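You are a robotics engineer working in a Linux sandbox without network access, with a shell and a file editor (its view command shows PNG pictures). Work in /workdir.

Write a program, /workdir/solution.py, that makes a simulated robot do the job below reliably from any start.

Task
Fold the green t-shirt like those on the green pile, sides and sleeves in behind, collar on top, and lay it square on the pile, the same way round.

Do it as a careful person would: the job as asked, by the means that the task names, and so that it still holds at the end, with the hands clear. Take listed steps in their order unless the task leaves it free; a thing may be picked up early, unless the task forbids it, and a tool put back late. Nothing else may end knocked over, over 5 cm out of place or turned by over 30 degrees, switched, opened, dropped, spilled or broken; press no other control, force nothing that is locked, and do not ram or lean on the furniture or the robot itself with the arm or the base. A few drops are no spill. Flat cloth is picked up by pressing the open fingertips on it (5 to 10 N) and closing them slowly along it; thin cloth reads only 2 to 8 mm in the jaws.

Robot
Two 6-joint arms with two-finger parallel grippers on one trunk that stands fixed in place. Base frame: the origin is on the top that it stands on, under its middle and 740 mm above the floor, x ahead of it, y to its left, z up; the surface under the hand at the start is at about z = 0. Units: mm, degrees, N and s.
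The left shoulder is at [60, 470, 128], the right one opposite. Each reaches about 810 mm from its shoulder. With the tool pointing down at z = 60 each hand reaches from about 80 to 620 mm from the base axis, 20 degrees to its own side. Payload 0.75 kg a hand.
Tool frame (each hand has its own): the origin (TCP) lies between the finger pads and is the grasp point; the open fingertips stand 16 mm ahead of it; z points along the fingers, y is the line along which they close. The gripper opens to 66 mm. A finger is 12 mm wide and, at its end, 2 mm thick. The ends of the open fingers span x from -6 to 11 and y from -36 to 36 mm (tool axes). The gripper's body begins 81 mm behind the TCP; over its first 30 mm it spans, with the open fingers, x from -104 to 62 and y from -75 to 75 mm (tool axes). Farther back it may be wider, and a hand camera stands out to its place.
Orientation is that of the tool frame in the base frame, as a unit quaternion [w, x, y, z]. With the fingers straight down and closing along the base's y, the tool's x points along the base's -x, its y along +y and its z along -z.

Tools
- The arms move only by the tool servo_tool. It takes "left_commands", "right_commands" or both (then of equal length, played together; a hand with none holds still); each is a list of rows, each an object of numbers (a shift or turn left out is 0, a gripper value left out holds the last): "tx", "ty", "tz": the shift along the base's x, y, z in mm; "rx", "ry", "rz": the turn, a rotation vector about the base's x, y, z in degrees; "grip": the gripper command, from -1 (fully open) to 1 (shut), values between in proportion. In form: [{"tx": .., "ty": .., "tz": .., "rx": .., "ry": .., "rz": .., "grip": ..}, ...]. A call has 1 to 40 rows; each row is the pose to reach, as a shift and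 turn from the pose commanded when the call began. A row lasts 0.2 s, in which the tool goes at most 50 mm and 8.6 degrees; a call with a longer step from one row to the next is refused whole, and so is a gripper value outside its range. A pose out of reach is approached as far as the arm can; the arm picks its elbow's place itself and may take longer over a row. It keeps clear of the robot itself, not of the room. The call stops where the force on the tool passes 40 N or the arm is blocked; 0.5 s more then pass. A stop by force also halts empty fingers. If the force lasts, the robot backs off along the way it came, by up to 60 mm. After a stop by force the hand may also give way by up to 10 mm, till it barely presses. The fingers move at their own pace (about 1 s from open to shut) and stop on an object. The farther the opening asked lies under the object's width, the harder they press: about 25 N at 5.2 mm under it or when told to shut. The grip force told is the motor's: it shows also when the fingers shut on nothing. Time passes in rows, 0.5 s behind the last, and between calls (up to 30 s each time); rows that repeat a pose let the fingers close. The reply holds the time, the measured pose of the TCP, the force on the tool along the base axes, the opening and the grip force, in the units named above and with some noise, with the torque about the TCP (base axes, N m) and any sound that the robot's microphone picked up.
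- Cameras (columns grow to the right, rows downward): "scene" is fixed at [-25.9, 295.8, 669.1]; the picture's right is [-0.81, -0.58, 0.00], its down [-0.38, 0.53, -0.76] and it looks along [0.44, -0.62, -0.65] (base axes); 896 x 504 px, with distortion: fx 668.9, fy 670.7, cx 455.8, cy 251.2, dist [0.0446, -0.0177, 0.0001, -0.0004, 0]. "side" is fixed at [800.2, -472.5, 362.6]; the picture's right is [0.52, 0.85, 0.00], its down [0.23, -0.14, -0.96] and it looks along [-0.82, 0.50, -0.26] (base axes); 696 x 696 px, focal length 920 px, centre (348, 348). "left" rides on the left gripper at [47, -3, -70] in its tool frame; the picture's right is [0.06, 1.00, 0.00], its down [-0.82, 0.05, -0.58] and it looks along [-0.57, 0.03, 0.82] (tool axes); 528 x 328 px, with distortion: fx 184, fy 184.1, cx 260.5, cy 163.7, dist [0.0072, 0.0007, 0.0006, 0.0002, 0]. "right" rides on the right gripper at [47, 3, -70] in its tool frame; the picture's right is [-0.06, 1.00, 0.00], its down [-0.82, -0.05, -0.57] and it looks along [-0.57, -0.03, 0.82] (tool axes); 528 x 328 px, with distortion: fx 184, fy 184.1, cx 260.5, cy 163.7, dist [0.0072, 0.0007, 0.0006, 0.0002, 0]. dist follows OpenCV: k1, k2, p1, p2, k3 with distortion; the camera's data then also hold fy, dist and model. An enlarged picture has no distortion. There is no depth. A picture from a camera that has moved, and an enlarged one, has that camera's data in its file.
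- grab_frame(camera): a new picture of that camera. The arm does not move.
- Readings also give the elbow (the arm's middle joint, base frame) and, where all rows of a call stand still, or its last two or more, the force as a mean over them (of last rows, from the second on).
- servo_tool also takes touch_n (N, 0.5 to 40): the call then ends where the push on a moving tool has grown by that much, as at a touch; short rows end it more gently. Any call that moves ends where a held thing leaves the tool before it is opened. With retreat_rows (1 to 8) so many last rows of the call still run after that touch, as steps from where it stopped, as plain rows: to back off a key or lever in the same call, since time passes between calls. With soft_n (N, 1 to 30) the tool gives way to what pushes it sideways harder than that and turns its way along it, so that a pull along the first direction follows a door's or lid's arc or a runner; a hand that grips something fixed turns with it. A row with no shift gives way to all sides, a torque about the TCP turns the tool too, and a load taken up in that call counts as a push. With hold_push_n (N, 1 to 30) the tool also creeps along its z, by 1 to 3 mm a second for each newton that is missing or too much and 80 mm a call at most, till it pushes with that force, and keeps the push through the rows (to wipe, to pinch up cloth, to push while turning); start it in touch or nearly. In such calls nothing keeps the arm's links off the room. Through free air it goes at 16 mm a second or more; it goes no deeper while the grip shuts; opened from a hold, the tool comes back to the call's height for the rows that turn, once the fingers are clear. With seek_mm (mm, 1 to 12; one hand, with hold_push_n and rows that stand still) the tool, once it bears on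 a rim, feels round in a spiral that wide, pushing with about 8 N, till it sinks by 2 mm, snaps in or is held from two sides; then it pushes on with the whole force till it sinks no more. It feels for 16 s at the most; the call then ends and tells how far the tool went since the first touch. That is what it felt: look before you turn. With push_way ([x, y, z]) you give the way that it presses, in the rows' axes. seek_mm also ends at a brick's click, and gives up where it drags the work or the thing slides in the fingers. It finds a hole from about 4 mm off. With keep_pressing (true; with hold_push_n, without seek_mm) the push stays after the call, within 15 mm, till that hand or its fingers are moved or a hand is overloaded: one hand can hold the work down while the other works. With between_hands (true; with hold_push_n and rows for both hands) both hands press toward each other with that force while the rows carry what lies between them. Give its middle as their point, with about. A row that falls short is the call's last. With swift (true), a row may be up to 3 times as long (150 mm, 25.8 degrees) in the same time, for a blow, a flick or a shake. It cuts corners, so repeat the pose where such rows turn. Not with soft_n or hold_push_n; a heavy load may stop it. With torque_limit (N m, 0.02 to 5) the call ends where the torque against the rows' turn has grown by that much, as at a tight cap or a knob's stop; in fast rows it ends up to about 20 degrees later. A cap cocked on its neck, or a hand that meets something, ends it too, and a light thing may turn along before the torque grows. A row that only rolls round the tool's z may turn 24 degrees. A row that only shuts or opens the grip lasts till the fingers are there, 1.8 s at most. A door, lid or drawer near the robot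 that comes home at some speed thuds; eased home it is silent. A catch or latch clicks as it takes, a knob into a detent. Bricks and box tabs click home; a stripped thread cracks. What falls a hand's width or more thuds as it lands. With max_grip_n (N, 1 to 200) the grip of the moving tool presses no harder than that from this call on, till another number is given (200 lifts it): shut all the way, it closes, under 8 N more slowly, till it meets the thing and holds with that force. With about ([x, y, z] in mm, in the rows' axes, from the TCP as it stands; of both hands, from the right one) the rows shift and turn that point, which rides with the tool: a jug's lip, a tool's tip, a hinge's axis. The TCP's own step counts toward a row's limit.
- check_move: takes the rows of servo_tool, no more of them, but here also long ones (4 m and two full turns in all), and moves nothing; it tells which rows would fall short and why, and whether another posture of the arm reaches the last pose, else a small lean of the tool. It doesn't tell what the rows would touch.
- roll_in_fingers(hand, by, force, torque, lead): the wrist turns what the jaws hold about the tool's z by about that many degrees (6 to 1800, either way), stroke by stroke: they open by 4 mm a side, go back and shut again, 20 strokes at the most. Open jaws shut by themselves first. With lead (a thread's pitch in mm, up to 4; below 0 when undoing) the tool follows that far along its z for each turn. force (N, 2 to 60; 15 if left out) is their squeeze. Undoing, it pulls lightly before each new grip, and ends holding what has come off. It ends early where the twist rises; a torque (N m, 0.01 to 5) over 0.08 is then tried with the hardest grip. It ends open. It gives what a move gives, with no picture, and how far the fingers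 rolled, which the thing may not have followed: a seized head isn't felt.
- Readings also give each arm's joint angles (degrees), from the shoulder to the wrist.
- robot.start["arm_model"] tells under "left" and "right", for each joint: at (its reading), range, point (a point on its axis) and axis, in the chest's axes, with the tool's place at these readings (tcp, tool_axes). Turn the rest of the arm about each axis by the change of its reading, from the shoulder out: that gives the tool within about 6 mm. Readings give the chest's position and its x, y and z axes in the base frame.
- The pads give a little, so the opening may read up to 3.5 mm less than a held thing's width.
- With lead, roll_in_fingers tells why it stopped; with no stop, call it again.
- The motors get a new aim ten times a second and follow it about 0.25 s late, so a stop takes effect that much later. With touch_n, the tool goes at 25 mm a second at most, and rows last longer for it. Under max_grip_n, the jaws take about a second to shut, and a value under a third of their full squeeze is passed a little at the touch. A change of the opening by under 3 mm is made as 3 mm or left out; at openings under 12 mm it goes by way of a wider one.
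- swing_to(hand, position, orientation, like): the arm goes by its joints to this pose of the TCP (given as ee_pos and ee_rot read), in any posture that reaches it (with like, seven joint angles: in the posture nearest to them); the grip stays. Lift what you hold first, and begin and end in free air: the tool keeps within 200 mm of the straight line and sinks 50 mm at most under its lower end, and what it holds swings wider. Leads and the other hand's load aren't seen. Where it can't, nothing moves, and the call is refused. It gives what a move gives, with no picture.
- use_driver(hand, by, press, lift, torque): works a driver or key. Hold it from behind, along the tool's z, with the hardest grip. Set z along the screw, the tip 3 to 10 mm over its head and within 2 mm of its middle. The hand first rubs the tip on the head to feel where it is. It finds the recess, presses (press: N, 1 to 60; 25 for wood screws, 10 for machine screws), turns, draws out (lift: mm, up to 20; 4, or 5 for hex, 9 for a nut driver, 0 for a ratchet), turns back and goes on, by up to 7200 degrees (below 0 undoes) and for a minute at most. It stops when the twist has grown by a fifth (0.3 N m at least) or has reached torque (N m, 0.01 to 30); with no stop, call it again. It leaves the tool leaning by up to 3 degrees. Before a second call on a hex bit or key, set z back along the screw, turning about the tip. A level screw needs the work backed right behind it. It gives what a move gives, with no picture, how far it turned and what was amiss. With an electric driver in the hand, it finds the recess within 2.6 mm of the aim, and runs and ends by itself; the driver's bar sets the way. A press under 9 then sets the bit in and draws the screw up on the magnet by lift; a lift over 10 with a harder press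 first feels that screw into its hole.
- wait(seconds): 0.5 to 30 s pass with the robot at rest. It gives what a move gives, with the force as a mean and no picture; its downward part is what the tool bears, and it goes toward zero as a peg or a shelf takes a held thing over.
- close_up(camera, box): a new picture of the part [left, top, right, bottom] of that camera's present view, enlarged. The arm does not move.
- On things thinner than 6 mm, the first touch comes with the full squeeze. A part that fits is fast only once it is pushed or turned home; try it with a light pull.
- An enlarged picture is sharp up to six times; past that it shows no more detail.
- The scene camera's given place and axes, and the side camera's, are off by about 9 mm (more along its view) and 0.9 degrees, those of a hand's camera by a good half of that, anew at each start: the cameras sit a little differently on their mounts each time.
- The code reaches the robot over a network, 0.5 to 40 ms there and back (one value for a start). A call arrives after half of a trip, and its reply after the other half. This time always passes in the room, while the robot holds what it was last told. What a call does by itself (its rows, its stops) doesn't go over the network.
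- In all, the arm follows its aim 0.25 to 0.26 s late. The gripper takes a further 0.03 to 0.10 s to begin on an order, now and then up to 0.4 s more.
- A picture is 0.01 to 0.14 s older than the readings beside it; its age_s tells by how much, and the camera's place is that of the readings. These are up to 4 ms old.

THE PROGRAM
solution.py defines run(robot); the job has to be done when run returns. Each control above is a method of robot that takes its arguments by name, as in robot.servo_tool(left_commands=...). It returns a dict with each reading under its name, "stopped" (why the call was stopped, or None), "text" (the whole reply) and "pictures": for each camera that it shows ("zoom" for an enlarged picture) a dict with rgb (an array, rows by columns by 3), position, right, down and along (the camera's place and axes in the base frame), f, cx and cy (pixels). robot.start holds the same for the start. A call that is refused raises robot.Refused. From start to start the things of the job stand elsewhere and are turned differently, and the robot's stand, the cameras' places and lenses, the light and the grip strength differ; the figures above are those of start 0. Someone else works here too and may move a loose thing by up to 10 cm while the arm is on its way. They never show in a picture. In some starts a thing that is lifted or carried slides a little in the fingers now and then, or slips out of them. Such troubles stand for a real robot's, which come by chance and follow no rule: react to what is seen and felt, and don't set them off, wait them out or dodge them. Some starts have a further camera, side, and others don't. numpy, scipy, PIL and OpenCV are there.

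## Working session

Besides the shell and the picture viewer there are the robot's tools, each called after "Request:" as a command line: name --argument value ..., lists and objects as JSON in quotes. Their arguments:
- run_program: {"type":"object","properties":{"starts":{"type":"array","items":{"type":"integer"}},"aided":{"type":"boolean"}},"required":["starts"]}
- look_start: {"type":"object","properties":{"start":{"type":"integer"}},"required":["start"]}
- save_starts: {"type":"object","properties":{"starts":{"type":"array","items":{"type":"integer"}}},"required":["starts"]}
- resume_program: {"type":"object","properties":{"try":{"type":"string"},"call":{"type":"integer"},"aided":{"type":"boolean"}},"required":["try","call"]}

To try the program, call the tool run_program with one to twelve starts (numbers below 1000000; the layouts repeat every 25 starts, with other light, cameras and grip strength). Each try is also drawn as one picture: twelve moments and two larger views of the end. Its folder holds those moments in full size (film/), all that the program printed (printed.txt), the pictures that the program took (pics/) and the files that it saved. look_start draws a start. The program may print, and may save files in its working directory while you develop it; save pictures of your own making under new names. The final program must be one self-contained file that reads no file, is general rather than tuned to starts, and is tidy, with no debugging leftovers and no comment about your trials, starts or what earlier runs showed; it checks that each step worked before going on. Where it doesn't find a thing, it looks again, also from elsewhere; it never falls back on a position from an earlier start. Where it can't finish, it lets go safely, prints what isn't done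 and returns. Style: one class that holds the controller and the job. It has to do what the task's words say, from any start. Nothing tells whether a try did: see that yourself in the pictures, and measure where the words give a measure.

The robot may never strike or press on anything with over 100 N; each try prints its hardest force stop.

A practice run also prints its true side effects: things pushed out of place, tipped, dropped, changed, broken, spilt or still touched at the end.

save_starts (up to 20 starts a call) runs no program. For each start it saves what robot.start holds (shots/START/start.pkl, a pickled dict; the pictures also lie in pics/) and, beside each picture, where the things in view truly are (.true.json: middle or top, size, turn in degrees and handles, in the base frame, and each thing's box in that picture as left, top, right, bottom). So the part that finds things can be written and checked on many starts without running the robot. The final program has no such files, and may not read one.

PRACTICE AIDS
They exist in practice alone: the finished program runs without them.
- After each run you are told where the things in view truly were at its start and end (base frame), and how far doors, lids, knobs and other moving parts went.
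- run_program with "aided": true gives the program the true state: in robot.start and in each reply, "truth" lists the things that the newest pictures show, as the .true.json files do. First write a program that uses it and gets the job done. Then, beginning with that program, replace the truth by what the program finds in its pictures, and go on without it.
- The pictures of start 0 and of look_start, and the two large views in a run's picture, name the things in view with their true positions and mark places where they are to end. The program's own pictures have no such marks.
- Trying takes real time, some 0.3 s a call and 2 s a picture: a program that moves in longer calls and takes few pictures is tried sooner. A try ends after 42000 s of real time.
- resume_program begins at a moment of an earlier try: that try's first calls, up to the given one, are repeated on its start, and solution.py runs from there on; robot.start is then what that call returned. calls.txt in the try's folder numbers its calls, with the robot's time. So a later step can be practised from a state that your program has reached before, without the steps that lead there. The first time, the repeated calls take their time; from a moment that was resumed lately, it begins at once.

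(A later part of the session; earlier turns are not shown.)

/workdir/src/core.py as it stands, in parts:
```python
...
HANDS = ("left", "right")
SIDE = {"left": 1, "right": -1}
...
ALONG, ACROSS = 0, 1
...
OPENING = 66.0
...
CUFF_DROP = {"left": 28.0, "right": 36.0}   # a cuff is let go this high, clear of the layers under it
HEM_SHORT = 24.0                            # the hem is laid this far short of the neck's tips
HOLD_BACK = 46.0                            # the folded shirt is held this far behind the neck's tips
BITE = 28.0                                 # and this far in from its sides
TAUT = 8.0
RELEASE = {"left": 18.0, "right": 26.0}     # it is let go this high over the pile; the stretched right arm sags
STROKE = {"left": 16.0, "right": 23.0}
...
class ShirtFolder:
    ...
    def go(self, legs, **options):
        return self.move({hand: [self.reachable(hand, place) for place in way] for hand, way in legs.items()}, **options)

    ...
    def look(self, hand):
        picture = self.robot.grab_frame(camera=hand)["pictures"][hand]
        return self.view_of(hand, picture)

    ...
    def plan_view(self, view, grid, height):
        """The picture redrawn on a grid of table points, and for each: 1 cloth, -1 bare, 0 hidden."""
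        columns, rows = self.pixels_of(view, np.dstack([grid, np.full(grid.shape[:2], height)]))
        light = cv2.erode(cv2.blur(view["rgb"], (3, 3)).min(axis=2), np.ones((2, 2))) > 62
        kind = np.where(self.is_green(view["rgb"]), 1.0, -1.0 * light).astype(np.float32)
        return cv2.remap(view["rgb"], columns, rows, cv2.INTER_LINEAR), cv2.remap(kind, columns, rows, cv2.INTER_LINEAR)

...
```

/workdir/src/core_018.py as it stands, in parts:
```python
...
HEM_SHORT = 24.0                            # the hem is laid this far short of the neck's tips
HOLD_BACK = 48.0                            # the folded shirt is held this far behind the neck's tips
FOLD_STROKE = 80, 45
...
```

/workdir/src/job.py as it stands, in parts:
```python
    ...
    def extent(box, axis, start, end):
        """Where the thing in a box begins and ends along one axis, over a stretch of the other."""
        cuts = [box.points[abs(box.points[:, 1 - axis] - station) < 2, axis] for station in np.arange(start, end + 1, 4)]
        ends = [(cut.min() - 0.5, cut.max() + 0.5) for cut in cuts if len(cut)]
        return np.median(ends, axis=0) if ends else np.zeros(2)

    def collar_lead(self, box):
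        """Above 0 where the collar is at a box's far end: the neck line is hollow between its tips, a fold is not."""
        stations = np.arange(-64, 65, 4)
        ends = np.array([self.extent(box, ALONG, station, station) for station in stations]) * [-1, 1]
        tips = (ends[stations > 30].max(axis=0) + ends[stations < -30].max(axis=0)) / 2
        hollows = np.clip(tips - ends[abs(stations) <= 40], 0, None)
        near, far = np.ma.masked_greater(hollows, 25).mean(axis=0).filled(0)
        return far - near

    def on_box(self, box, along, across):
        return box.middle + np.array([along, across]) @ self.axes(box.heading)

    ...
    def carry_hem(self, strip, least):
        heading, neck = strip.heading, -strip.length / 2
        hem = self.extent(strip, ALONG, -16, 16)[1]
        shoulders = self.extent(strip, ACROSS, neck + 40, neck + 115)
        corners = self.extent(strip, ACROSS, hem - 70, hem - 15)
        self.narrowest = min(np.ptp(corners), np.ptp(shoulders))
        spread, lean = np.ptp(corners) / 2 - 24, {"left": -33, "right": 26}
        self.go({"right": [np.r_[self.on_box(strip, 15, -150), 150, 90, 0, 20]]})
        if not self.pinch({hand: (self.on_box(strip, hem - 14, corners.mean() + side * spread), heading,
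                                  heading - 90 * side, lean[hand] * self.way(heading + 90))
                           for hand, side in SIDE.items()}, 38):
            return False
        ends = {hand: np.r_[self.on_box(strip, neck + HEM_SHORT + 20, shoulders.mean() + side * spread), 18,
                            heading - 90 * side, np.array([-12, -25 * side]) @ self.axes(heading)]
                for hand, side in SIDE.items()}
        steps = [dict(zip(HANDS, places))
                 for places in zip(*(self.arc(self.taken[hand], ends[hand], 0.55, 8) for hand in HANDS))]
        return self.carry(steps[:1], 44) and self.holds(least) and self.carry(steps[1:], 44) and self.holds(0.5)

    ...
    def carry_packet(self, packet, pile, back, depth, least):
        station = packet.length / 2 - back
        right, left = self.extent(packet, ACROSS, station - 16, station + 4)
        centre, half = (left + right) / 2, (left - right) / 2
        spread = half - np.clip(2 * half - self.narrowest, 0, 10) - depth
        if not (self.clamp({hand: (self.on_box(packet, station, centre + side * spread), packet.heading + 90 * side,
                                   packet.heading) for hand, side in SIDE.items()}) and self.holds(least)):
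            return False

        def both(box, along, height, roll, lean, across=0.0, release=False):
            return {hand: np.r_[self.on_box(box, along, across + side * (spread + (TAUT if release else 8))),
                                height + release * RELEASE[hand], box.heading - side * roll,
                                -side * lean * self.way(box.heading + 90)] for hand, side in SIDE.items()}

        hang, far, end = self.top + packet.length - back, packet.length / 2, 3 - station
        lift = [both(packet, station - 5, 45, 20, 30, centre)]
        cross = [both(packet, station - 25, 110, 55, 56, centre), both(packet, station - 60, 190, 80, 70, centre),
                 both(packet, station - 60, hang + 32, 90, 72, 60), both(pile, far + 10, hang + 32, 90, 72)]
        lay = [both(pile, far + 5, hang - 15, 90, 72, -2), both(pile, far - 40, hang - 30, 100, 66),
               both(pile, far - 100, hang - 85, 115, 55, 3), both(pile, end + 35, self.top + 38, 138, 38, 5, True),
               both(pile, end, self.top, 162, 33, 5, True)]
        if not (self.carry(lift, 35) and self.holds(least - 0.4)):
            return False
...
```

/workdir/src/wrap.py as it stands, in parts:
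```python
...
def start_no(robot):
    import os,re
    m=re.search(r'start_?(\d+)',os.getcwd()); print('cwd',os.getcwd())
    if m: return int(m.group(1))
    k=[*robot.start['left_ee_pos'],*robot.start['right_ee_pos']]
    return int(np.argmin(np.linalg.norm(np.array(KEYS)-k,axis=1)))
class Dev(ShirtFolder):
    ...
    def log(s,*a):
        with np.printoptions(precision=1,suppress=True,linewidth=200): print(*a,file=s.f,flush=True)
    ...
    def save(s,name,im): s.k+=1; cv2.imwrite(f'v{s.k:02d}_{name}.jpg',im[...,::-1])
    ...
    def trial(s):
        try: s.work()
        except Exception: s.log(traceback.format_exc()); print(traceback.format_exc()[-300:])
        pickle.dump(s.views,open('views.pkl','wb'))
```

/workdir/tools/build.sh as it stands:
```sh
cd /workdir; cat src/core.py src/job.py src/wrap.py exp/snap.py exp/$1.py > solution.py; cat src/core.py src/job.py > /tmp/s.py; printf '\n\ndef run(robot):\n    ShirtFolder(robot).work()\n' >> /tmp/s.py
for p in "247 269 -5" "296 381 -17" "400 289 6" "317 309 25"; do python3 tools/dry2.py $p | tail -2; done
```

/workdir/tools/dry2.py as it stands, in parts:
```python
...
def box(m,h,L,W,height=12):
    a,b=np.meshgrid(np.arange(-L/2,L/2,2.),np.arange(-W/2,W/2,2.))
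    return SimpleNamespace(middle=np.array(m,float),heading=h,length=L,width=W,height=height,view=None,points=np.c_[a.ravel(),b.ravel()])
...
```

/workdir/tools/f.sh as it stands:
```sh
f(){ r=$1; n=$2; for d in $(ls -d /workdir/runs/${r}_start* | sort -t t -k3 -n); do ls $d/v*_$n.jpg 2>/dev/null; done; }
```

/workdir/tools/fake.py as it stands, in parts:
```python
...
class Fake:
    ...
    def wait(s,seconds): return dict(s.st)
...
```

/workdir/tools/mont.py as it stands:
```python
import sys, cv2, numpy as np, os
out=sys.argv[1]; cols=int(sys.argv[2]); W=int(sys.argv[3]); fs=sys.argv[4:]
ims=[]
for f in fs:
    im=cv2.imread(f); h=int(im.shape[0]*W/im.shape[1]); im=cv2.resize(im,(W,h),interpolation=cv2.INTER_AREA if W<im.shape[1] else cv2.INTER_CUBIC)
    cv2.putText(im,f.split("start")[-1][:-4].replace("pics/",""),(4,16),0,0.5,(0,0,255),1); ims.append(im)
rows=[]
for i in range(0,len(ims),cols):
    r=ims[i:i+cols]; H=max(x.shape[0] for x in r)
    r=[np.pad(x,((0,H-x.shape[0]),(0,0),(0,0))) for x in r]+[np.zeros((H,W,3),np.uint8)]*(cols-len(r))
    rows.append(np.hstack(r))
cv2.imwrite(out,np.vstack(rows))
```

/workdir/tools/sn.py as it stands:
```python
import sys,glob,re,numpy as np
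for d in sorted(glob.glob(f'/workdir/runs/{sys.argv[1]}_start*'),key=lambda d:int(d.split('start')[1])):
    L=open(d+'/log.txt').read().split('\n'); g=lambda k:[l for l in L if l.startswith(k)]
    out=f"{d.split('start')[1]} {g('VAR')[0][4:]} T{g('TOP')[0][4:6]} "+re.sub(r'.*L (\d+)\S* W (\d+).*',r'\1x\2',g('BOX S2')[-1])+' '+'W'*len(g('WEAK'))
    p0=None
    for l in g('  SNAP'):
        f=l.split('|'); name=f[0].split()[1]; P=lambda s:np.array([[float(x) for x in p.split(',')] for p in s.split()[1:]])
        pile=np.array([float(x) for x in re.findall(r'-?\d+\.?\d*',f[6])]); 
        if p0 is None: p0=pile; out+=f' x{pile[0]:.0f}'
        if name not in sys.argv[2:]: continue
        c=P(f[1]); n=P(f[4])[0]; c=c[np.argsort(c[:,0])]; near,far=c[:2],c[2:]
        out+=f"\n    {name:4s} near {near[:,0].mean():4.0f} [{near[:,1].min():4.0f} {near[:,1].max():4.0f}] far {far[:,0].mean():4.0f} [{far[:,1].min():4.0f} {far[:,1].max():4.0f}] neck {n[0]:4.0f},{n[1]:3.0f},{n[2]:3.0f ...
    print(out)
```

View /workdir/view/m.jpg

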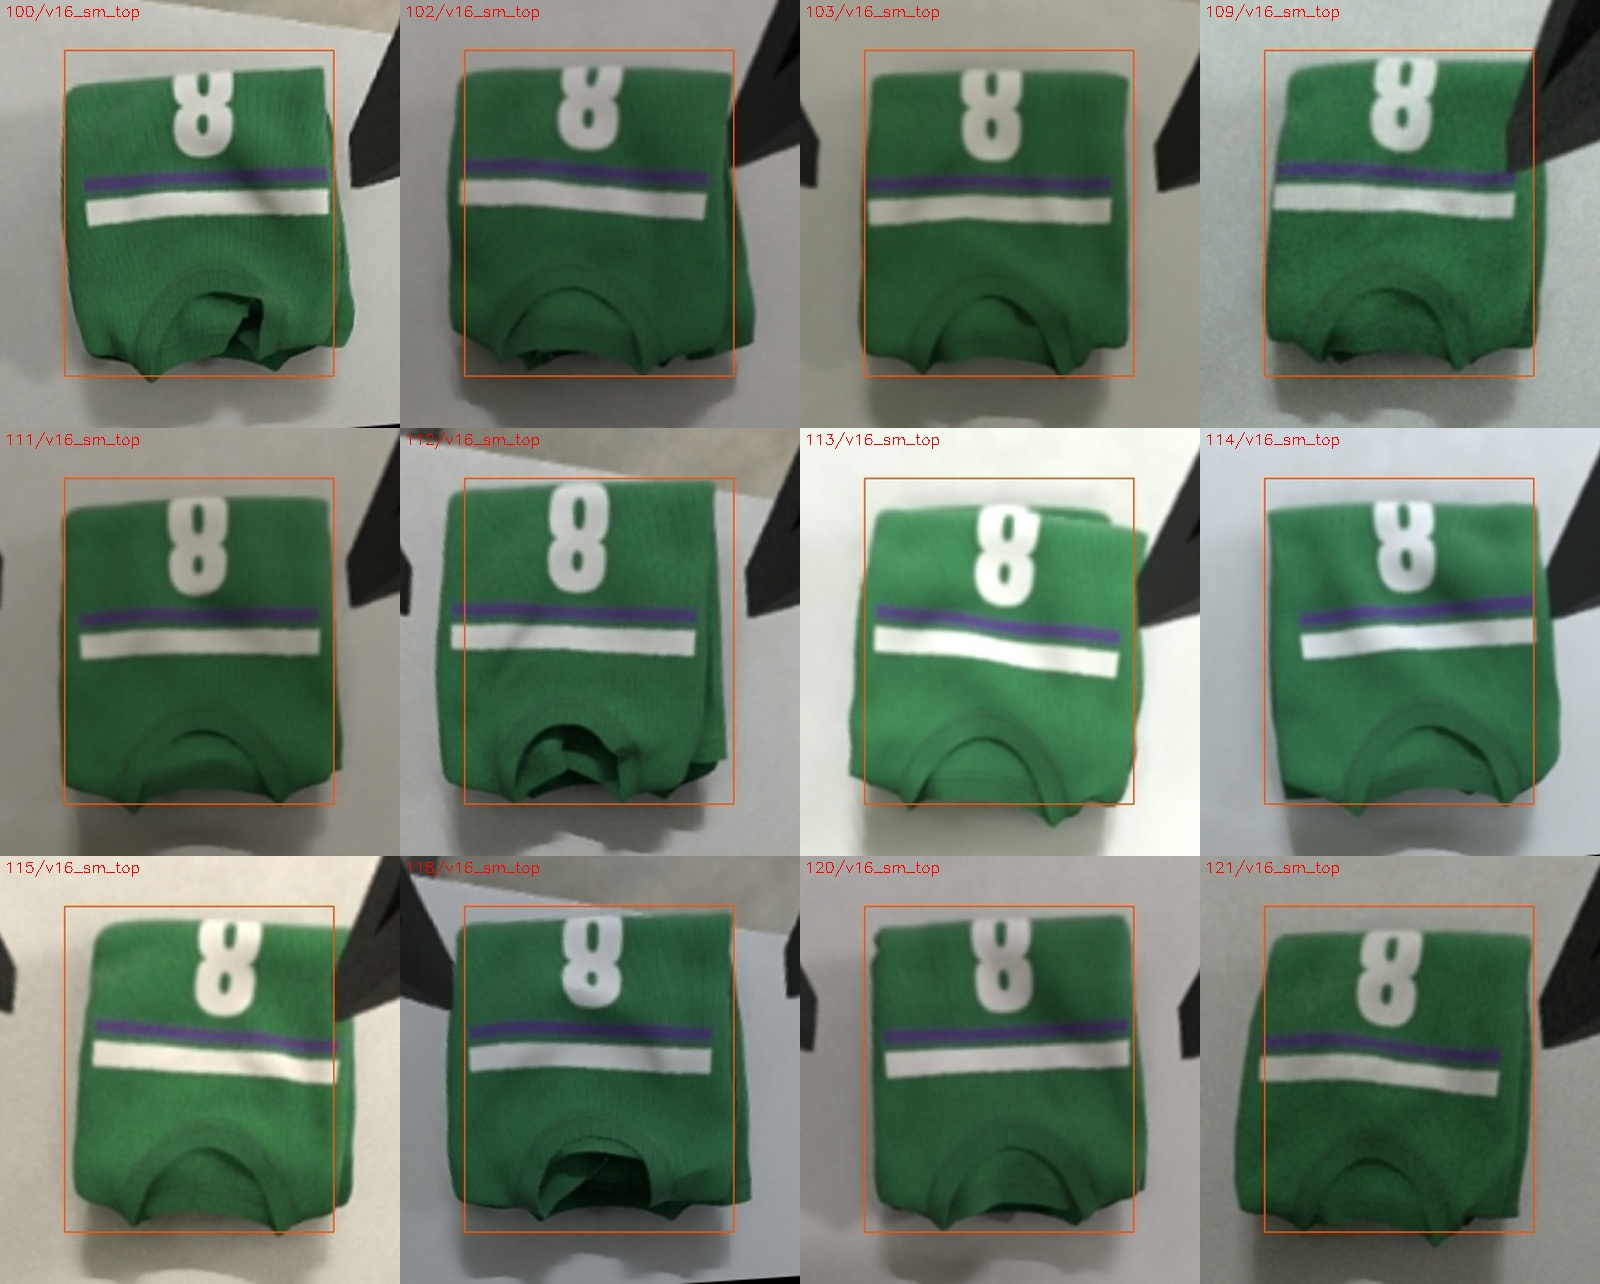

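```bash
cd /workdir && cp src/core.py src/core_020.py && cp src/job.py src/job_020.py && python3 - <<'E'
import re
c=open('src/core.py').read(); j=open('src/job.py').read()
def rep(s,a,b):
    assert s.count(a)==1,(a,s.count(a)); return s.replace(a,b)
c=rep(c,"HEM_SHORT = 24.0 ","HEM_SHORT = 28.0 ")
c=rep(c,"HOLD_BACK = 46.0 ","HOLD_BACK = 48.0 ")
c=rep(c,"BITE = 28.0 ","BITE = 35.0 ")
c=rep(c,"TAUT = 8.0\n","TAUT = 15.0                                 # each hand draws it out this far as it is laid down\n")
j=rep(j,"packet.length / 2, 3 - station","packet.length / 2, 8 - station")
j=rep(j,'''    def collar_lead(self, box):''','''    def sides_of(self, box, start, end):
        """A thing's right and left side over a stretch, each as the hand on that side sees it from close above."""
        sides = dict(zip(("right", "left"), self.extent(box, ACROSS, start, end)))
        spots = {hand: self.on_box(box, (start + end) / 2, across) for hand, across in sides.items()}
        self.go({hand: [np.r_[spot, height, box.heading, 0, 0] for height in (110, 58)] for hand, spot in spots.items()},
                grips=dict.fromkeys(HANDS, OPENING))
        self.state = self.robot.wait(seconds=0.5)
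        for hand, spot in spots.items():
            grid = self.grid(spot, box.heading, (end - start) / 2, 30, 1.0)
            cloth = self.plan_view(self.look(hand), grid, box.height)[1] > 0
            beyond = 30.5 - np.median(cloth[:, ::-SIDE[hand]].argmax(axis=1))
            if abs(beyond) < 25:
                sides[hand] += SIDE[hand] * beyond
        return np.array(list(sides.values()))

    def collar_lead(self, box):''')
j=rep(j,'''        shoulders = self.extent(strip, ACROSS, neck + 40, neck + 115)
        corners = self.extent(strip, ACROSS, hem - 70, hem - 15)
        self.narrowest = min(np.ptp(corners), np.ptp(shoulders))
        spread, lean = np.ptp(corners) / 2 - 24, {"left": -33, "right": 26}
        self.go({"right": [np.r_[self.on_box(strip, 15, -150), 150, 90, 0, 20]]})
''','''        stretches = (neck + 40, neck + 115), (hem - 70, hem - 15)
        self.narrowest = min(np.ptp(self.extent(strip, ACROSS, *stretch)) for stretch in stretches)
        shoulders, corners = (self.sides_of(strip, *stretch) for stretch in stretches)
        spread, lean = np.ptp(corners) / 2 - 24, {"left": -33, "right": 26}
        self.go({hand: [np.r_[self.on_box(strip, hem - 50, side * 170), 110, heading - 90 * side, 0, -25 * side]]
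                 for hand, side in SIDE.items()})
''')
j=rep(j,'''        right, left = self.extent(packet, ACROSS, station - 16, station + 4)
        centre, half = (left + right) / 2, (left - right) / 2
        spread = half - np.clip(2 * half - self.narrowest, 0, 10) - depth
''','''        overhang = np.ptp(self.extent(packet, ACROSS, station - 16, station + 4)) - self.narrowest
        sides = self.sides_of(packet, station - 16, station + 4)
        centre, spread = sides.mean(), np.ptp(sides) / 2 - np.clip(overhang, 0, 10) - depth
''')
open('src/core.py','w').write(c); open('src/job.py','w').write(j)
E
cat > exp/e18.py <<'E'
class W(V):
    def sides_of(s,box,a,b):
        o=s.extent(box,ACROSS,a,b); r=super().sides_of(box,a,b)
        s.log('SIDES',round(a),'over',o,'close',r,'diff',r-o)
        for v,_,_ in s.views[-2:]: s.save('close_'+v['hand'],v['rgb'])
        return r
def run(robot):
    global RELEASE
    s=W(robot); var=start_no(robot)//25%2
    RELEASE=[{'left':18.,'right':26.},{'left':26.,'right':34.}][var]
    s.log('VAR',var,RELEASE['left'])
    s.trial()
E
bash tools/build.sh e18
```

```text
The shirt lies folded on the pile.
The shirt lies folded on the pile.
The shirt lies folded on the pile.
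The shirt lies folded on the pile.
```

Request:
run_program --starts '[125,135,137,141,143,149,150,160,162,166,168,174]' --aided true

```text
start 125: the program ran to its end; ended at 241 s after 157 calls; force stops 0; side effects: none; picture: runs/021_start125/film.png
truly, at the start (base frame, mm): green t-shirt middle [279.0, -100.0, 2.0], its own corners (two of the hem, then the upper outer ends) [[510.0, 67.0, 2.0], [511.0, -266.0, 2.0], [164.0, -352.0, 3.0], [164.0, 153.0, 3.0]], the middle of its top edge [76.0, -100.0, 2.0], 100% lying open; folded green t-shirt middle [387.0, 282.0, 31.0], turned 80.0 degrees; folded green t-shirt middle [391.0, 295.0, 10.0], turned 77.0 degrees
truly, at the end (base frame, mm): green t-shirt middle [413.0, 284.0, 53.0], its own corners (two of the hem, then the upper outer ends) [[306.0, 258.0, 48.0], [341.0, 353.0, 48.0], [373.0, 246.0, 55.0], [404.0, 327.0, 53.0]], the middle of its top edge [304.0, 307.0, 43.0], 29% lying open; folded green t-shirt middle [397.0, 285.0, 31.0], turned 79.0 degrees; folded green t-shirt middle [396.0, 292.0, 10.0], turned 77.0 degrees
cwd /workdir/runs/021_start125
The shirt lies folded on the pile.

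start 135: the program ran to its end; ended at 243 s after 157 calls; force stops 0; side effects: none; picture: runs/021_start135/film.png
truly, at the start (base frame, mm): green t-shirt middle [279.0, -100.0, 2.0], its own corners (two of the hem, then the upper outer ends) [[510.0, 67.0, 2.0], [510.0, -266.0, 2.0], [164.0, -352.0, 3.0], [164.0, 152.0, 3.0]], the middle of its top edge [76.0, -100.0, 2.0], 100% lying open; folded green t-shirt middle [384.0, 286.0, 31.0], turned 98.0 degrees; folded green t-shirt middle [382.0, 289.0, 10.0], turned 96.0 degrees
truly, at the end (base frame, mm): green t-shirt middle [387.0, 304.0, 53.0], its own corners (two of the hem, then the upper outer ends) [[282.0, 246.0, 50.0], [291.0, 334.0, 44.0], [371.0, 243.0, 51.0], [364.0, 361.0, 58.0]], the middle of its top edge [282.0, 287.0, 46.0], 27% lying open; folded green t-shirt middle [376.0, 295.0, 31.0], turned 98.0 degrees; folded green t-shirt middle [374.0, 292.0, 10.0], turned 97.0 degrees
cwd /workdir/runs/021_start135
The shirt lies folded on the pile.

start 137: the program ran to its end; ended at 230 s after 160 calls; force stops 0; side effects: none; picture: runs/021_start137/film.png
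truly, at the start (base frame, mm): green t-shirt middle [279.0, -100.0, 2.0], its own corners (two of the hem, then the upper outer ends) [[510.0, 67.0, 2.0], [510.0, -266.0, 2.0], [164.0, -352.0, 3.0], [164.0, 152.0, 3.0]], the middle of its top edge [76.0, -100.0, 2.0], 100% lying open; folded green t-shirt middle [389.0, 244.0, 31.0], turned 103.0 degrees; folded green t-shirt middle [386.0, 246.0, 10.0], turned 100.0 degrees
truly, at the end (base frame, mm): green t-shirt middle [409.0, 254.0, 54.0], its own corners (two of the hem, then the upper outer ends) [[322.0, 222.0, 48.0], [306.0, 263.0, 54.0], [385.0, 205.0, 51.0], [395.0, 301.0, 54.0]], the middle of its top edge [308.0, 247.0, 51.0], 26% lying open; folded green t-shirt middle [407.0, 254.0, 31.0], turned 101.0 degrees; folded green t-shirt middle [404.0, 249.0, 10.0], turned 100.0 degrees
cwd /workdir/runs/021_start137
The shirt lies folded on the pile.

start 141: the program ran to its end; ended at 253 s after 160 calls; force stops 0; side effects: none; picture: runs/021_start141/film.png
truly, at the start (base frame, mm): green t-shirt middle [279.0, -100.0, 2.0], its own corners (two of the hem, then the upper outer ends) [[510.0, 67.0, 2.0], [511.0, -266.0, 2.0], [164.0, -352.0, 3.0], [164.0, 153.0, 3.0]], the middle of its top edge [76.0, -100.0, 2.0], 100% lying open; folded green t-shirt middle [376.0, 331.0, 31.0], turned 108.0 degrees; folded green t-shirt middle [374.0, 336.0, 10.0], turned 106.0 degrees
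truly, at the end (base frame, mm): green t-shirt middle [392.0, 338.0, 53.0], its own corners (two of the hem, then the upper outer ends) [[303.0, 267.0, 45.0], [287.0, 331.0, 49.0], [379.0, 276.0, 51.0], [358.0, 387.0, 54.0]], the middle of its top edge [287.0, 314.0, 44.0], 27% lying open; folded green t-shirt middle [384.0, 337.0, 31.0], turned 107.0 degrees; folded green t-shirt middle [381.0, 334.0, 10.0], turned 106.0 degrees
cwd /workdir/runs/021_start141
The shirt lies folded on the pile.

start 143: the program ran to its end; ended at 244 s after 157 calls; force stops 0; side effects: none; picture: runs/021_start143/film.png
truly, at the start (base frame, mm): green t-shirt middle [279.0, -100.0, 2.0], its own corners (two of the hem, then the upper outer ends) [[510.0, 67.0, 2.0], [510.0, -266.0, 2.0], [164.0, -352.0, 3.0], [164.0, 152.0, 3.0]], the middle of its top edge [76.0, -100.0, 2.0], 100% lying open; folded green t-shirt middle [400.0, 289.0, 31.0], turned 96.0 degrees; folded green t-shirt middle [398.0, 293.0, 10.0], turned 94.0 degrees
truly, at the end (base frame, mm): green t-shirt middle [409.0, 293.0, 53.0], its own corners (two of the hem, then the upper outer ends) [[316.0, 251.0, 49.0], [320.0, 318.0, 47.0], [384.0, 238.0, 53.0], [387.0, 339.0, 59.0]], the middle of its top edge [301.0, 286.0, 43.0], 27% lying open; folded green t-shirt middle [401.0, 288.0, 31.0], turned 94.0 degrees; folded green t-shirt middle [397.0, 287.0, 10.0], turned 94.0 degrees
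cwd /workdir/runs/021_start143
The shirt lies folded on the pile.

start 149: the program ran to its end; ended at 246 s after 157 calls; force stops 0; side effects: none; picture: runs/021_start149/film.png
truly, at the start (base frame, mm): green t-shirt middle [279.0, -100.0, 2.0], its own corners (two of the hem, then the upper outer ends) [[510.0, 67.0, 2.0], [510.0, -266.0, 2.0], [164.0, -352.0, 3.0], [164.0, 152.0, 3.0]], the middle of its top edge [76.0, -100.0, 2.0], 100% lying open; folded green t-shirt middle [381.0, 242.0, 31.0], turned 80.0 degrees; folded green t-shirt middle [385.0, 255.0, 10.0], turned 78.0 degrees
truly, at the end (base frame, mm): green t-shirt middle [403.0, 242.0, 54.0], its own corners (two of the hem, then the upper outer ends) [[299.0, 211.0, 43.0], [316.0, 314.0, 43.0], [389.0, 214.0, 47.0], [398.0, 275.0, 51.0]], the middle of its top edge [298.0, 271.0, 43.0], 29% lying open; folded green t-shirt middle [392.0, 246.0, 31.0], turned 80.0 degrees; folded green t-shirt middle [391.0, 249.0, 10.0], turned 78.0 degrees
cwd /workdir/runs/021_start149
The shirt lies folded on the pile.

start 150: the program ran to its end; ended at 250 s after 167 calls; force stops 0; side effects: none; picture: runs/021_start150/film.png
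truly, at the start (base frame, mm): green t-shirt middle [279.0, -100.0, 2.0], its own corners (two of the hem, then the upper outer ends) [[510.0, 67.0, 2.0], [510.0, -266.0, 2.0], [164.0, -352.0, 3.0], [164.0, 152.0, 3.0]], the middle of its top edge [76.0, -100.0, 2.0], 100% lying open; folded green t-shirt middle [388.0, 282.0, 31.0], turned 80.0 degrees; folded green t-shirt middle [391.0, 294.0, 10.0], turned 77.0 degrees
truly, at the end (base frame, mm): green t-shirt middle [399.0, 288.0, 54.0], its own corners (two of the hem, then the upper outer ends) [[293.0, 261.0, 53.0], [319.0, 350.0, 53.0], [362.0, 248.0, 50.0], [380.0, 338.0, 57.0]], the middle of its top edge [296.0, 298.0, 47.0], 27% lying open; folded green t-shirt middle [387.0, 281.0, 31.0], turned 80.0 degrees; folded green t-shirt middle [387.0, 291.0, 10.0], turned 80.0 degrees
cwd /workdir/runs/021_start150
The shirt lies folded on the pile.

start 160: the program ran to its end; ended at 237 s after 157 calls; force stops 0; side effects: none; picture: runs/021_start160/film.png
truly, at the start (base frame, mm): green t-shirt middle [279.0, -100.0, 2.0], its own corners (two of the hem, then the upper outer ends) [[510.0, 67.0, 2.0], [510.0, -266.0, 2.0], [164.0, -352.0, 3.0], [164.0, 152.0, 3.0]], the middle of its top edge [76.0, -100.0, 2.0], 100% lying open; folded green t-shirt middle [384.0, 286.0, 31.0], turned 98.0 degrees; folded green t-shirt middle [382.0, 289.0, 10.0], turned 96.0 degrees
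truly, at the end (base frame, mm): green t-shirt middle [399.0, 298.0, 53.0], its own corners (two of the hem, then the upper outer ends) [[308.0, 249.0, 43.0], [294.0, 313.0, 46.0], [374.0, 239.0, 52.0], [396.0, 346.0, 55.0]], the middle of its top edge [292.0, 276.0, 43.0], 27% lying open; folded green t-shirt middle [390.0, 297.0, 31.0], turned 98.0 degrees; folded green t-shirt middle [386.0, 292.0, 10.0], turned 97.0 degrees
cwd /workdir/runs/021_start160
The shirt lies folded on the pile.

start 162: the program ran to its end; ended at 232 s after 160 calls; force stops 0; side effects: none; picture: runs/021_start162/film.png
truly, at the start (base frame, mm): green t-shirt middle [279.0, -100.0, 2.0], its own corners (two of the hem, then the upper outer ends) [[510.0, 67.0, 2.0], [510.0, -266.0, 2.0], [164.0, -352.0, 3.0], [164.0, 152.0, 3.0]], the middle of its top edge [76.0, -100.0, 2.0], 100% lying open; folded green t-shirt middle [389.0, 244.0, 31.0], turned 103.0 degrees; folded green t-shirt middle [386.0, 246.0, 10.0], turned 100.0 degrees
truly, at the end (base frame, mm): green t-shirt middle [402.0, 255.0, 54.0], its own corners (two of the hem, then the upper outer ends) [[320.0, 204.0, 50.0], [289.0, 281.0, 51.0], [399.0, 218.0, 47.0], [414.0, 284.0, 51.0]], the middle of its top edge [296.0, 237.0, 45.0], 27% lying open; folded green t-shirt middle [393.0, 252.0, 31.0], turned 102.0 degrees; folded green t-shirt middle [392.0, 245.0, 10.0], turned 100.0 degrees
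cwd /workdir/runs/021_start162
The shirt lies folded on the pile.

start 166: the program ran to its end; ended at 240 s after 160 calls; force stops 0; side effects: none; picture: runs/021_start166/film.png
truly, at the start (base frame, mm): green t-shirt middle [279.0, -100.0, 2.0], its own corners (two of the hem, then the upper outer ends) [[510.0, 67.0, 2.0], [510.0, -266.0, 2.0], [164.0, -352.0, 3.0], [164.0, 152.0, 3.0]], the middle of its top edge [76.0, -100.0, 2.0], 100% lying open; folded green t-shirt middle [376.0, 331.0, 31.0], turned 108.0 degrees; folded green t-shirt middle [374.0, 336.0, 10.0], turned 106.0 degrees
truly, at the end (base frame, mm): green t-shirt middle [400.0, 343.0, 53.0], its own corners (two of the hem, then the upper outer ends) [[316.0, 282.0, 44.0], [310.0, 341.0, 45.0], [389.0, 287.0, 51.0], [353.0, 388.0, 59.0]], the middle of its top edge [302.0, 309.0, 43.0], 26% lying open; folded green t-shirt middle [392.0, 342.0, 31.0], turned 109.0 degrees; folded green t-shirt middle [390.0, 339.0, 10.0], turned 107.0 degrees
cwd /workdir/runs/021_start166
The shirt lies folded on the pile.

start 168: the program ran to its end; ended at 243 s after 157 calls; force stops 0; side effects: none; picture: runs/021_start168/film.png
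truly, at the start (base frame, mm): green t-shirt middle [279.0, -100.0, 2.0], its own corners (two of the hem, then the upper outer ends) [[510.0, 67.0, 2.0], [511.0, -266.0, 2.0], [164.0, -352.0, 3.0], [164.0, 153.0, 3.0]], the middle of its top edge [76.0, -100.0, 2.0], 100% lying open; folded green t-shirt middle [400.0, 289.0, 31.0], turned 96.0 degrees; folded green t-shirt middle [397.0, 294.0, 10.0], turned 94.0 degrees
truly, at the end (base frame, mm): green t-shirt middle [411.0, 293.0, 54.0], its own corners (two of the hem, then the upper outer ends) [[326.0, 261.0, 48.0], [304.0, 314.0, 51.0], [397.0, 249.0, 51.0], [402.0, 324.0, 51.0]], the middle of its top edge [308.0, 281.0, 43.0], 26% lying open; folded green t-shirt middle [403.0, 295.0, 31.0], turned 96.0 degrees; folded green t-shirt middle [400.0, 291.0, 10.0], turned 94.0 degrees
cwd /workdir/runs/021_start168
The shirt lies folded on the pile.

start 174: the program ran to its end; ended at 239 s after 157 calls; force stops 0; side effects: none; picture: runs/021_start174/film.png
truly, at the start (base frame, mm): green t-shirt middle [279.0, -100.0, 2.0], its own corners (two of the hem, then the upper outer ends) [[510.0, 67.0, 2.0], [510.0, -266.0, 2.0], [164.0, -352.0, 3.0], [164.0, 152.0, 3.0]], the middle of its top edge [76.0, -100.0, 2.0], 100% lying open; folded green t-shirt middle [381.0, 242.0, 31.0], turned 80.0 degrees; folded green t-shirt middle [385.0, 255.0, 10.0], turned 78.0 degrees
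truly, at the end (base frame, mm): green t-shirt middle [387.0, 247.0, 53.0], its own corners (two of the hem, then the upper outer ends) [[289.0, 219.0, 46.0], [299.0, 300.0, 46.0], [348.0, 198.0, 56.0], [384.0, 279.0, 51.0]], the middle of its top edge [280.0, 262.0, 43.0], 28% lying open; folded green t-shirt middle [375.0, 245.0, 31.0], turned 79.0 degrees; folded green t-shirt middle [376.0, 252.0, 10.0], turned 78.0 degrees
cwd /workdir/runs/021_start174
The shirt lies folded on the pile.
```

```bash
cd /workdir && . tools/f.sh; python3 tools/mont.py view/m.jpg 4 400 $(f 021 sm_top); python3 tools/mont.py view/h.jpg 6 270 $(f 021 H_top); python3 tools/sn.py 021 laid sm2; python3 tools/hem.py 021; for d in runs/021_start*; do echo $d; grep SIDES $d/log.txt; done
```

```text
125 1 26.0 T45 232x185  x383
    laid near  -78 [ -82   72] far  113 [ -92   87] neck  -88,  9, 58 top 96 moved 0 hands -64,72,74 -64,-67,66
    sm2  near  -87 [ -98   99] far  114 [ -92   87] neck  -95,  3, 43 top 76 moved 0
135 1 26.0 T45 223x178  x401
    laid near  -73 [ -73   79] far  104 [ -83   95] neck  -70,  5, 85 top 10 moved 0 hands -50,60,72 -57,-64,63
    sm2  near  -91 [ -85   95] far  104 [ -83   95] neck  -94,  5, 45 top 77 moved 0
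137 1 26.0 T43 230x183  x405
    laid near  -78 [ -70   75] far   93 [-102   74] neck  -64,  1, 91 top 99 moved 0 hands -64,69,75 -73,-52,63
    sm2  near  -91 [ -77  103] far   92 [-101   75] neck  -98, 14, 51 top 77 moved 0
141 1 26.0 T41 227x180  x417
    laid near  -84 [ -63   62] far  104 [ -95   82] neck  -75, 20, 71 top 11 moved 0 hands -56,67,68 -62,-55,61
    sm2  near  -94 [-100   88] far  102 [ -93   82] neck  -99,  6, 45 top 72 moved 0
143 1 26.0 T39 226x186  x417
    laid near  -74 [ -75   82] far  106 [ -82   96] neck  -75, 23, 59 top 92 moved 0 hands -56,67,65 -59,-56,57
    sm2  near  -90 [ -97   88] far  106 [ -82   95] neck -100,  5, 43 top 72 moved 1
149 1 26.0 T39 225x192  x383
    laid near  -80 [ -82   80] far   94 [-103   94] neck  -54, 18, 55 top 91 moved 0 hands -59,79,70 -65,-67,62
    sm2  near  -88 [-100  101] far   95 [-104   91] neck  -97,  6, 43 top 76 moved 0
150 0 18.0 T41 229x187  x381
    laid near  -70 [ -75   85] far  102 [ -81  105] neck  -60, 13, 65 top 96 moved 0 hands -59,70,63 -60,-64,60
    sm2  near  -86 [ -88   98] far  102 [ -81  106] neck  -92,  1, 46 top 75 moved 1
160 0 18.0 T45 230x184  x402
    laid near  -72 [ -68   87] far  102 [ -91   93] neck  -84, 16, 67 top 10 moved 0 hands -57,61,67 -63,-59,60
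    sm2  near  -91 [ -89   99] far  102 [ -92   93] neck -100, -6, 43 top 73 moved 0
162 0 18.0 T39 224x192  x404
    laid near  -84 [ -71   68] far   98 [ -96   91] neck  -64, 13, 58 top 93 moved 0 hands -57,73,62 -65,-57,56
    sm2  near  -92 [ -88   98] far  100 [ -96   90] neck  -98,  6, 45 top 73 moved 0
166 0 18.0 T39 223x181  x427
    laid near  -78 [ -70   71] far  102 [ -86   81] neck  -76,  6, 73 top 91 moved 0 hands -53,66,59 -57,-52,57
    sm2  near  -94 [ -87   86] far  102 [ -87   80] neck  -95, -0, 43 top 75 moved 1
168 0 18.0 T41 225x184  x414
    laid near  -72 [ -78   75] far  100 [ -87   92] neck  -65, -6, 85 top 89 moved 0 hands -56,66,62 -58,-62,58
    sm2  near  -92 [ -94   88] far   99 [ -87   91] neck  -97, -5, 43 top 75 moved 0
174 0 18.0 T41 230x189  x380
    laid near  -70 [ -71   87] far  100 [ -80  108] neck  -66, 21, 56 top 10 moved 0 hands -62,72,64 -66,-63,61
    sm2  near  -88 [ -94   92] far   99 [ -81  108] neck  -96, -2, 43 top 75 moved 2
021_start125 off   2.5 | shirt 282 -103 0.1 | need  -3.0 cmd [-103.   -0.] lag [4. 4.] rest [95. -4.] neck -2.0 W sh/hem 183.0 185.0
021_start135 off   0.5 | shirt 285 -105 0.1 | need -10.5 cmd [-109.   -1.] lag [2. 4.] rest [ 92. -13.] neck -2.0 W sh/hem 169.0 186.0
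021_start137 off   5.0 | shirt 277 -99 -0.3 | need -11.5 cmd [-107.   -0.] lag [6. 2.] rest [ 98. -12.] neck 0.0 W sh/hem 189.0 178.0
021_start141 off   7.5 | shirt 285 -99 0.1 | need  -8.0 cmd [-106.   -1.] lag [2. 6.] rest [101. -10.] neck -3.0 W sh/hem 180.0 180.0
021_start143 off   1.5 | shirt 286 -101 -0.5 | need  -5.5 cmd [-104.    0.] lag [5. 6.] rest [95. -7.] neck 1.0 W sh/hem 188.0 181.0
021_start149 off   0.0 | shirt 277 -102 -0.6 | need  -0.5 cmd [-98.  -0.] lag [5. 5.] rest [ 92. -11.] neck -3.0 W sh/hem 191.0 198.0
021_start150 off -10.0 | shirt 283 -101 0.2 | need  -3.5 cmd [-102.   -0.] lag [3. 6.] rest [ 90. -30.] neck -4.0 W sh/hem 183.0 192.0
021_start160 off   4.5 | shirt 285 -105 0.3 | need -12.0 cmd [-109.   -1.] lag [3. 5.] rest [92. -6.] neck 0.0 W sh/hem 173.0 185.0
021_start162 off  -5.5 | shirt 278 -100 -0.2 | need  -1.0 cmd [-99.   0.] lag [3. 2.] rest [ 89. -16.] neck -4.0 W sh/hem 182.0 192.0
021_start166 off   6.5 | shirt 288 -98 0.0 | need  -6.5 cmd [-111.   -0.] lag [6. 5.] rest [102. -16.] neck -7.0 W sh/hem 184.0 169.0
021_start168 off  -5.0 | shirt 286 -101 -0.2 | need   4.5 cmd [-105.    0.] lag [8. 5.] rest [90. -5.] neck -3.0 W sh/hem 174.0 183.0
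021_start174 off  -2.0 | shirt 278 -103 -0.4 | need   1.0 cmd [-100.   -0.] lag [5. 1.] rest [89.  3.] neck 0.0 W sh/hem 179.0 191.0
off dy dh dx cmd-need lag rest neck

[  0.46  -1.41  -0.12   3.47 -47.68   4.29  41.6   -2.25]
[5.08 2.25 0.28 3.74 3.73 1.07 4.42 2.17]
[1.   0.13 0.1  0.22 0.52 0.11 0.75 0.13]
runs/021_start125
SIDES -192 over [-92.5  94.8] close [-94.   91.3] diff [-1.5 -3.5]
SIDES 138 over [-92.6  91.8] close [-95.1  90.3] diff [-2.5 -1.5]
SIDES 52 over [-95.5  92.5] close [-99.  92.] diff [-3.5 -0.5]
runs/021_start135
SIDES -194 over [-85.6  86. ] close [-88.1  85.5] diff [-2.5 -0.5]
SIDES 137 over [-91.5  88.3] close [-99.5  82.8] diff [-8.  -5.5]
SIDES 48 over [-89.6  85.6] close [-93.1  84.1] diff [-3.5 -1.5]
runs/021_start137
SIDES -189 over [-92.   94.9] close [-94.5  92.4] diff [-2.5 -2.5]
SIDES 141 over [-87.7  87.5] close [-92.2  85. ] diff [-4.5 -2.5]
SIDES 51 over [-91.5  95.5] close [-98.  94.] diff [-6.5 -1.5]
runs/021_start141
SIDES -189 over [-85.7  90.8] close [-91.2  91.3] diff [-5.5  0.5]
SIDES 136 over [-88.6  85.2] close [-95.1  85.7] diff [-6.5  0.5]
SIDES 50 over [-90.3  91. ] close [-94.8  89.5] diff [-4.5 -1.5]
runs/021_start143
SIDES -188 over [-95.7  88.8] close [-99.2  85.3] diff [-3.5 -3.5]
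SIDES 137 over [-87.4  91.5] close [-91.9  90. ] diff [-4.5 -1.5]
SIDES 49 over [-92.7  94.3] close [-94.2  94.8] diff [-1.5  0.5]
runs/021_start149
SIDES -190 over [-89.9 100.8] close [-91.4 101.3] diff [-1.5  0.5]
SIDES 137 over [-98.9  94.4] close [-101.4   94.9] diff [-2.5  0.5]
SIDES 49 over [-97.4  95.7] close [-98.9  99.2] diff [-1.5  3.5]
runs/021_start150
SIDES -186 over [-91.1  94.7] close [-92.6  92.7] diff [-1.5 -2. ]
SIDES 140 over [-92.7  90.9] close [-98.2  90.4] diff [-5.5 -0.5]
SIDES 51 over [-94.4  92.6] close [-98.9  90.1] diff [-4.5 -2.5]
runs/021_start160
SIDES -192 over [-89.   88.1] close [-92.   84.6] diff [-3.  -3.5]
SIDES 137 over [-93.2  89.7] close [-99.7  83.2] diff [-6.5 -6.5]
SIDES 51 over [-88.8  93.4] close [-93.3  87.9] diff [-4.5 -5.5]
runs/021_start162
SIDES -189 over [-93.2  92. ] close [-94.7  89.5] diff [-1.5 -2.5]
SIDES 136 over [-94.3  96.2] close [-97.8  94.7] diff [-3.5 -1.5]
SIDES 48 over [-95.1  96.9] close [-96.6  96.4] diff [-1.5 -0.5]
runs/021_start166
SIDES -187 over [-89.9  91.7] close [-93.4  90.2] diff [-3.5 -1.5]
SIDES 137 over [-83.6  83.6] close [-87.1  82.1] diff [-3.5 -1.5]
SIDES 48 over [-89.5  93.6] close [-95.   93.1] diff [-5.5 -0.5]
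runs/021_start168
SIDES -191 over [-90.5  90.5] close [-93.  88.] diff [-2.5 -2.5]
SIDES 134 over [-87.5  92.5] close [-90.  90.] diff [-2.5 -2.5]
SIDES 49 over [-91.8  94.3] close [-96.3  91.8] diff [-4.5 -2.5]
runs/021_start174
SIDES -193 over [-90.4  92.3] close [-90.9  90.8] diff [-0.5 -1.5]
SIDES 131 over [-92.9  94.6] close [-96.4  94.1] diff [-3.5 -0.5]
SIDES 51 over [-94.6  92.6] close [-97.1  93.1] diff [-2.5  0.5]
```

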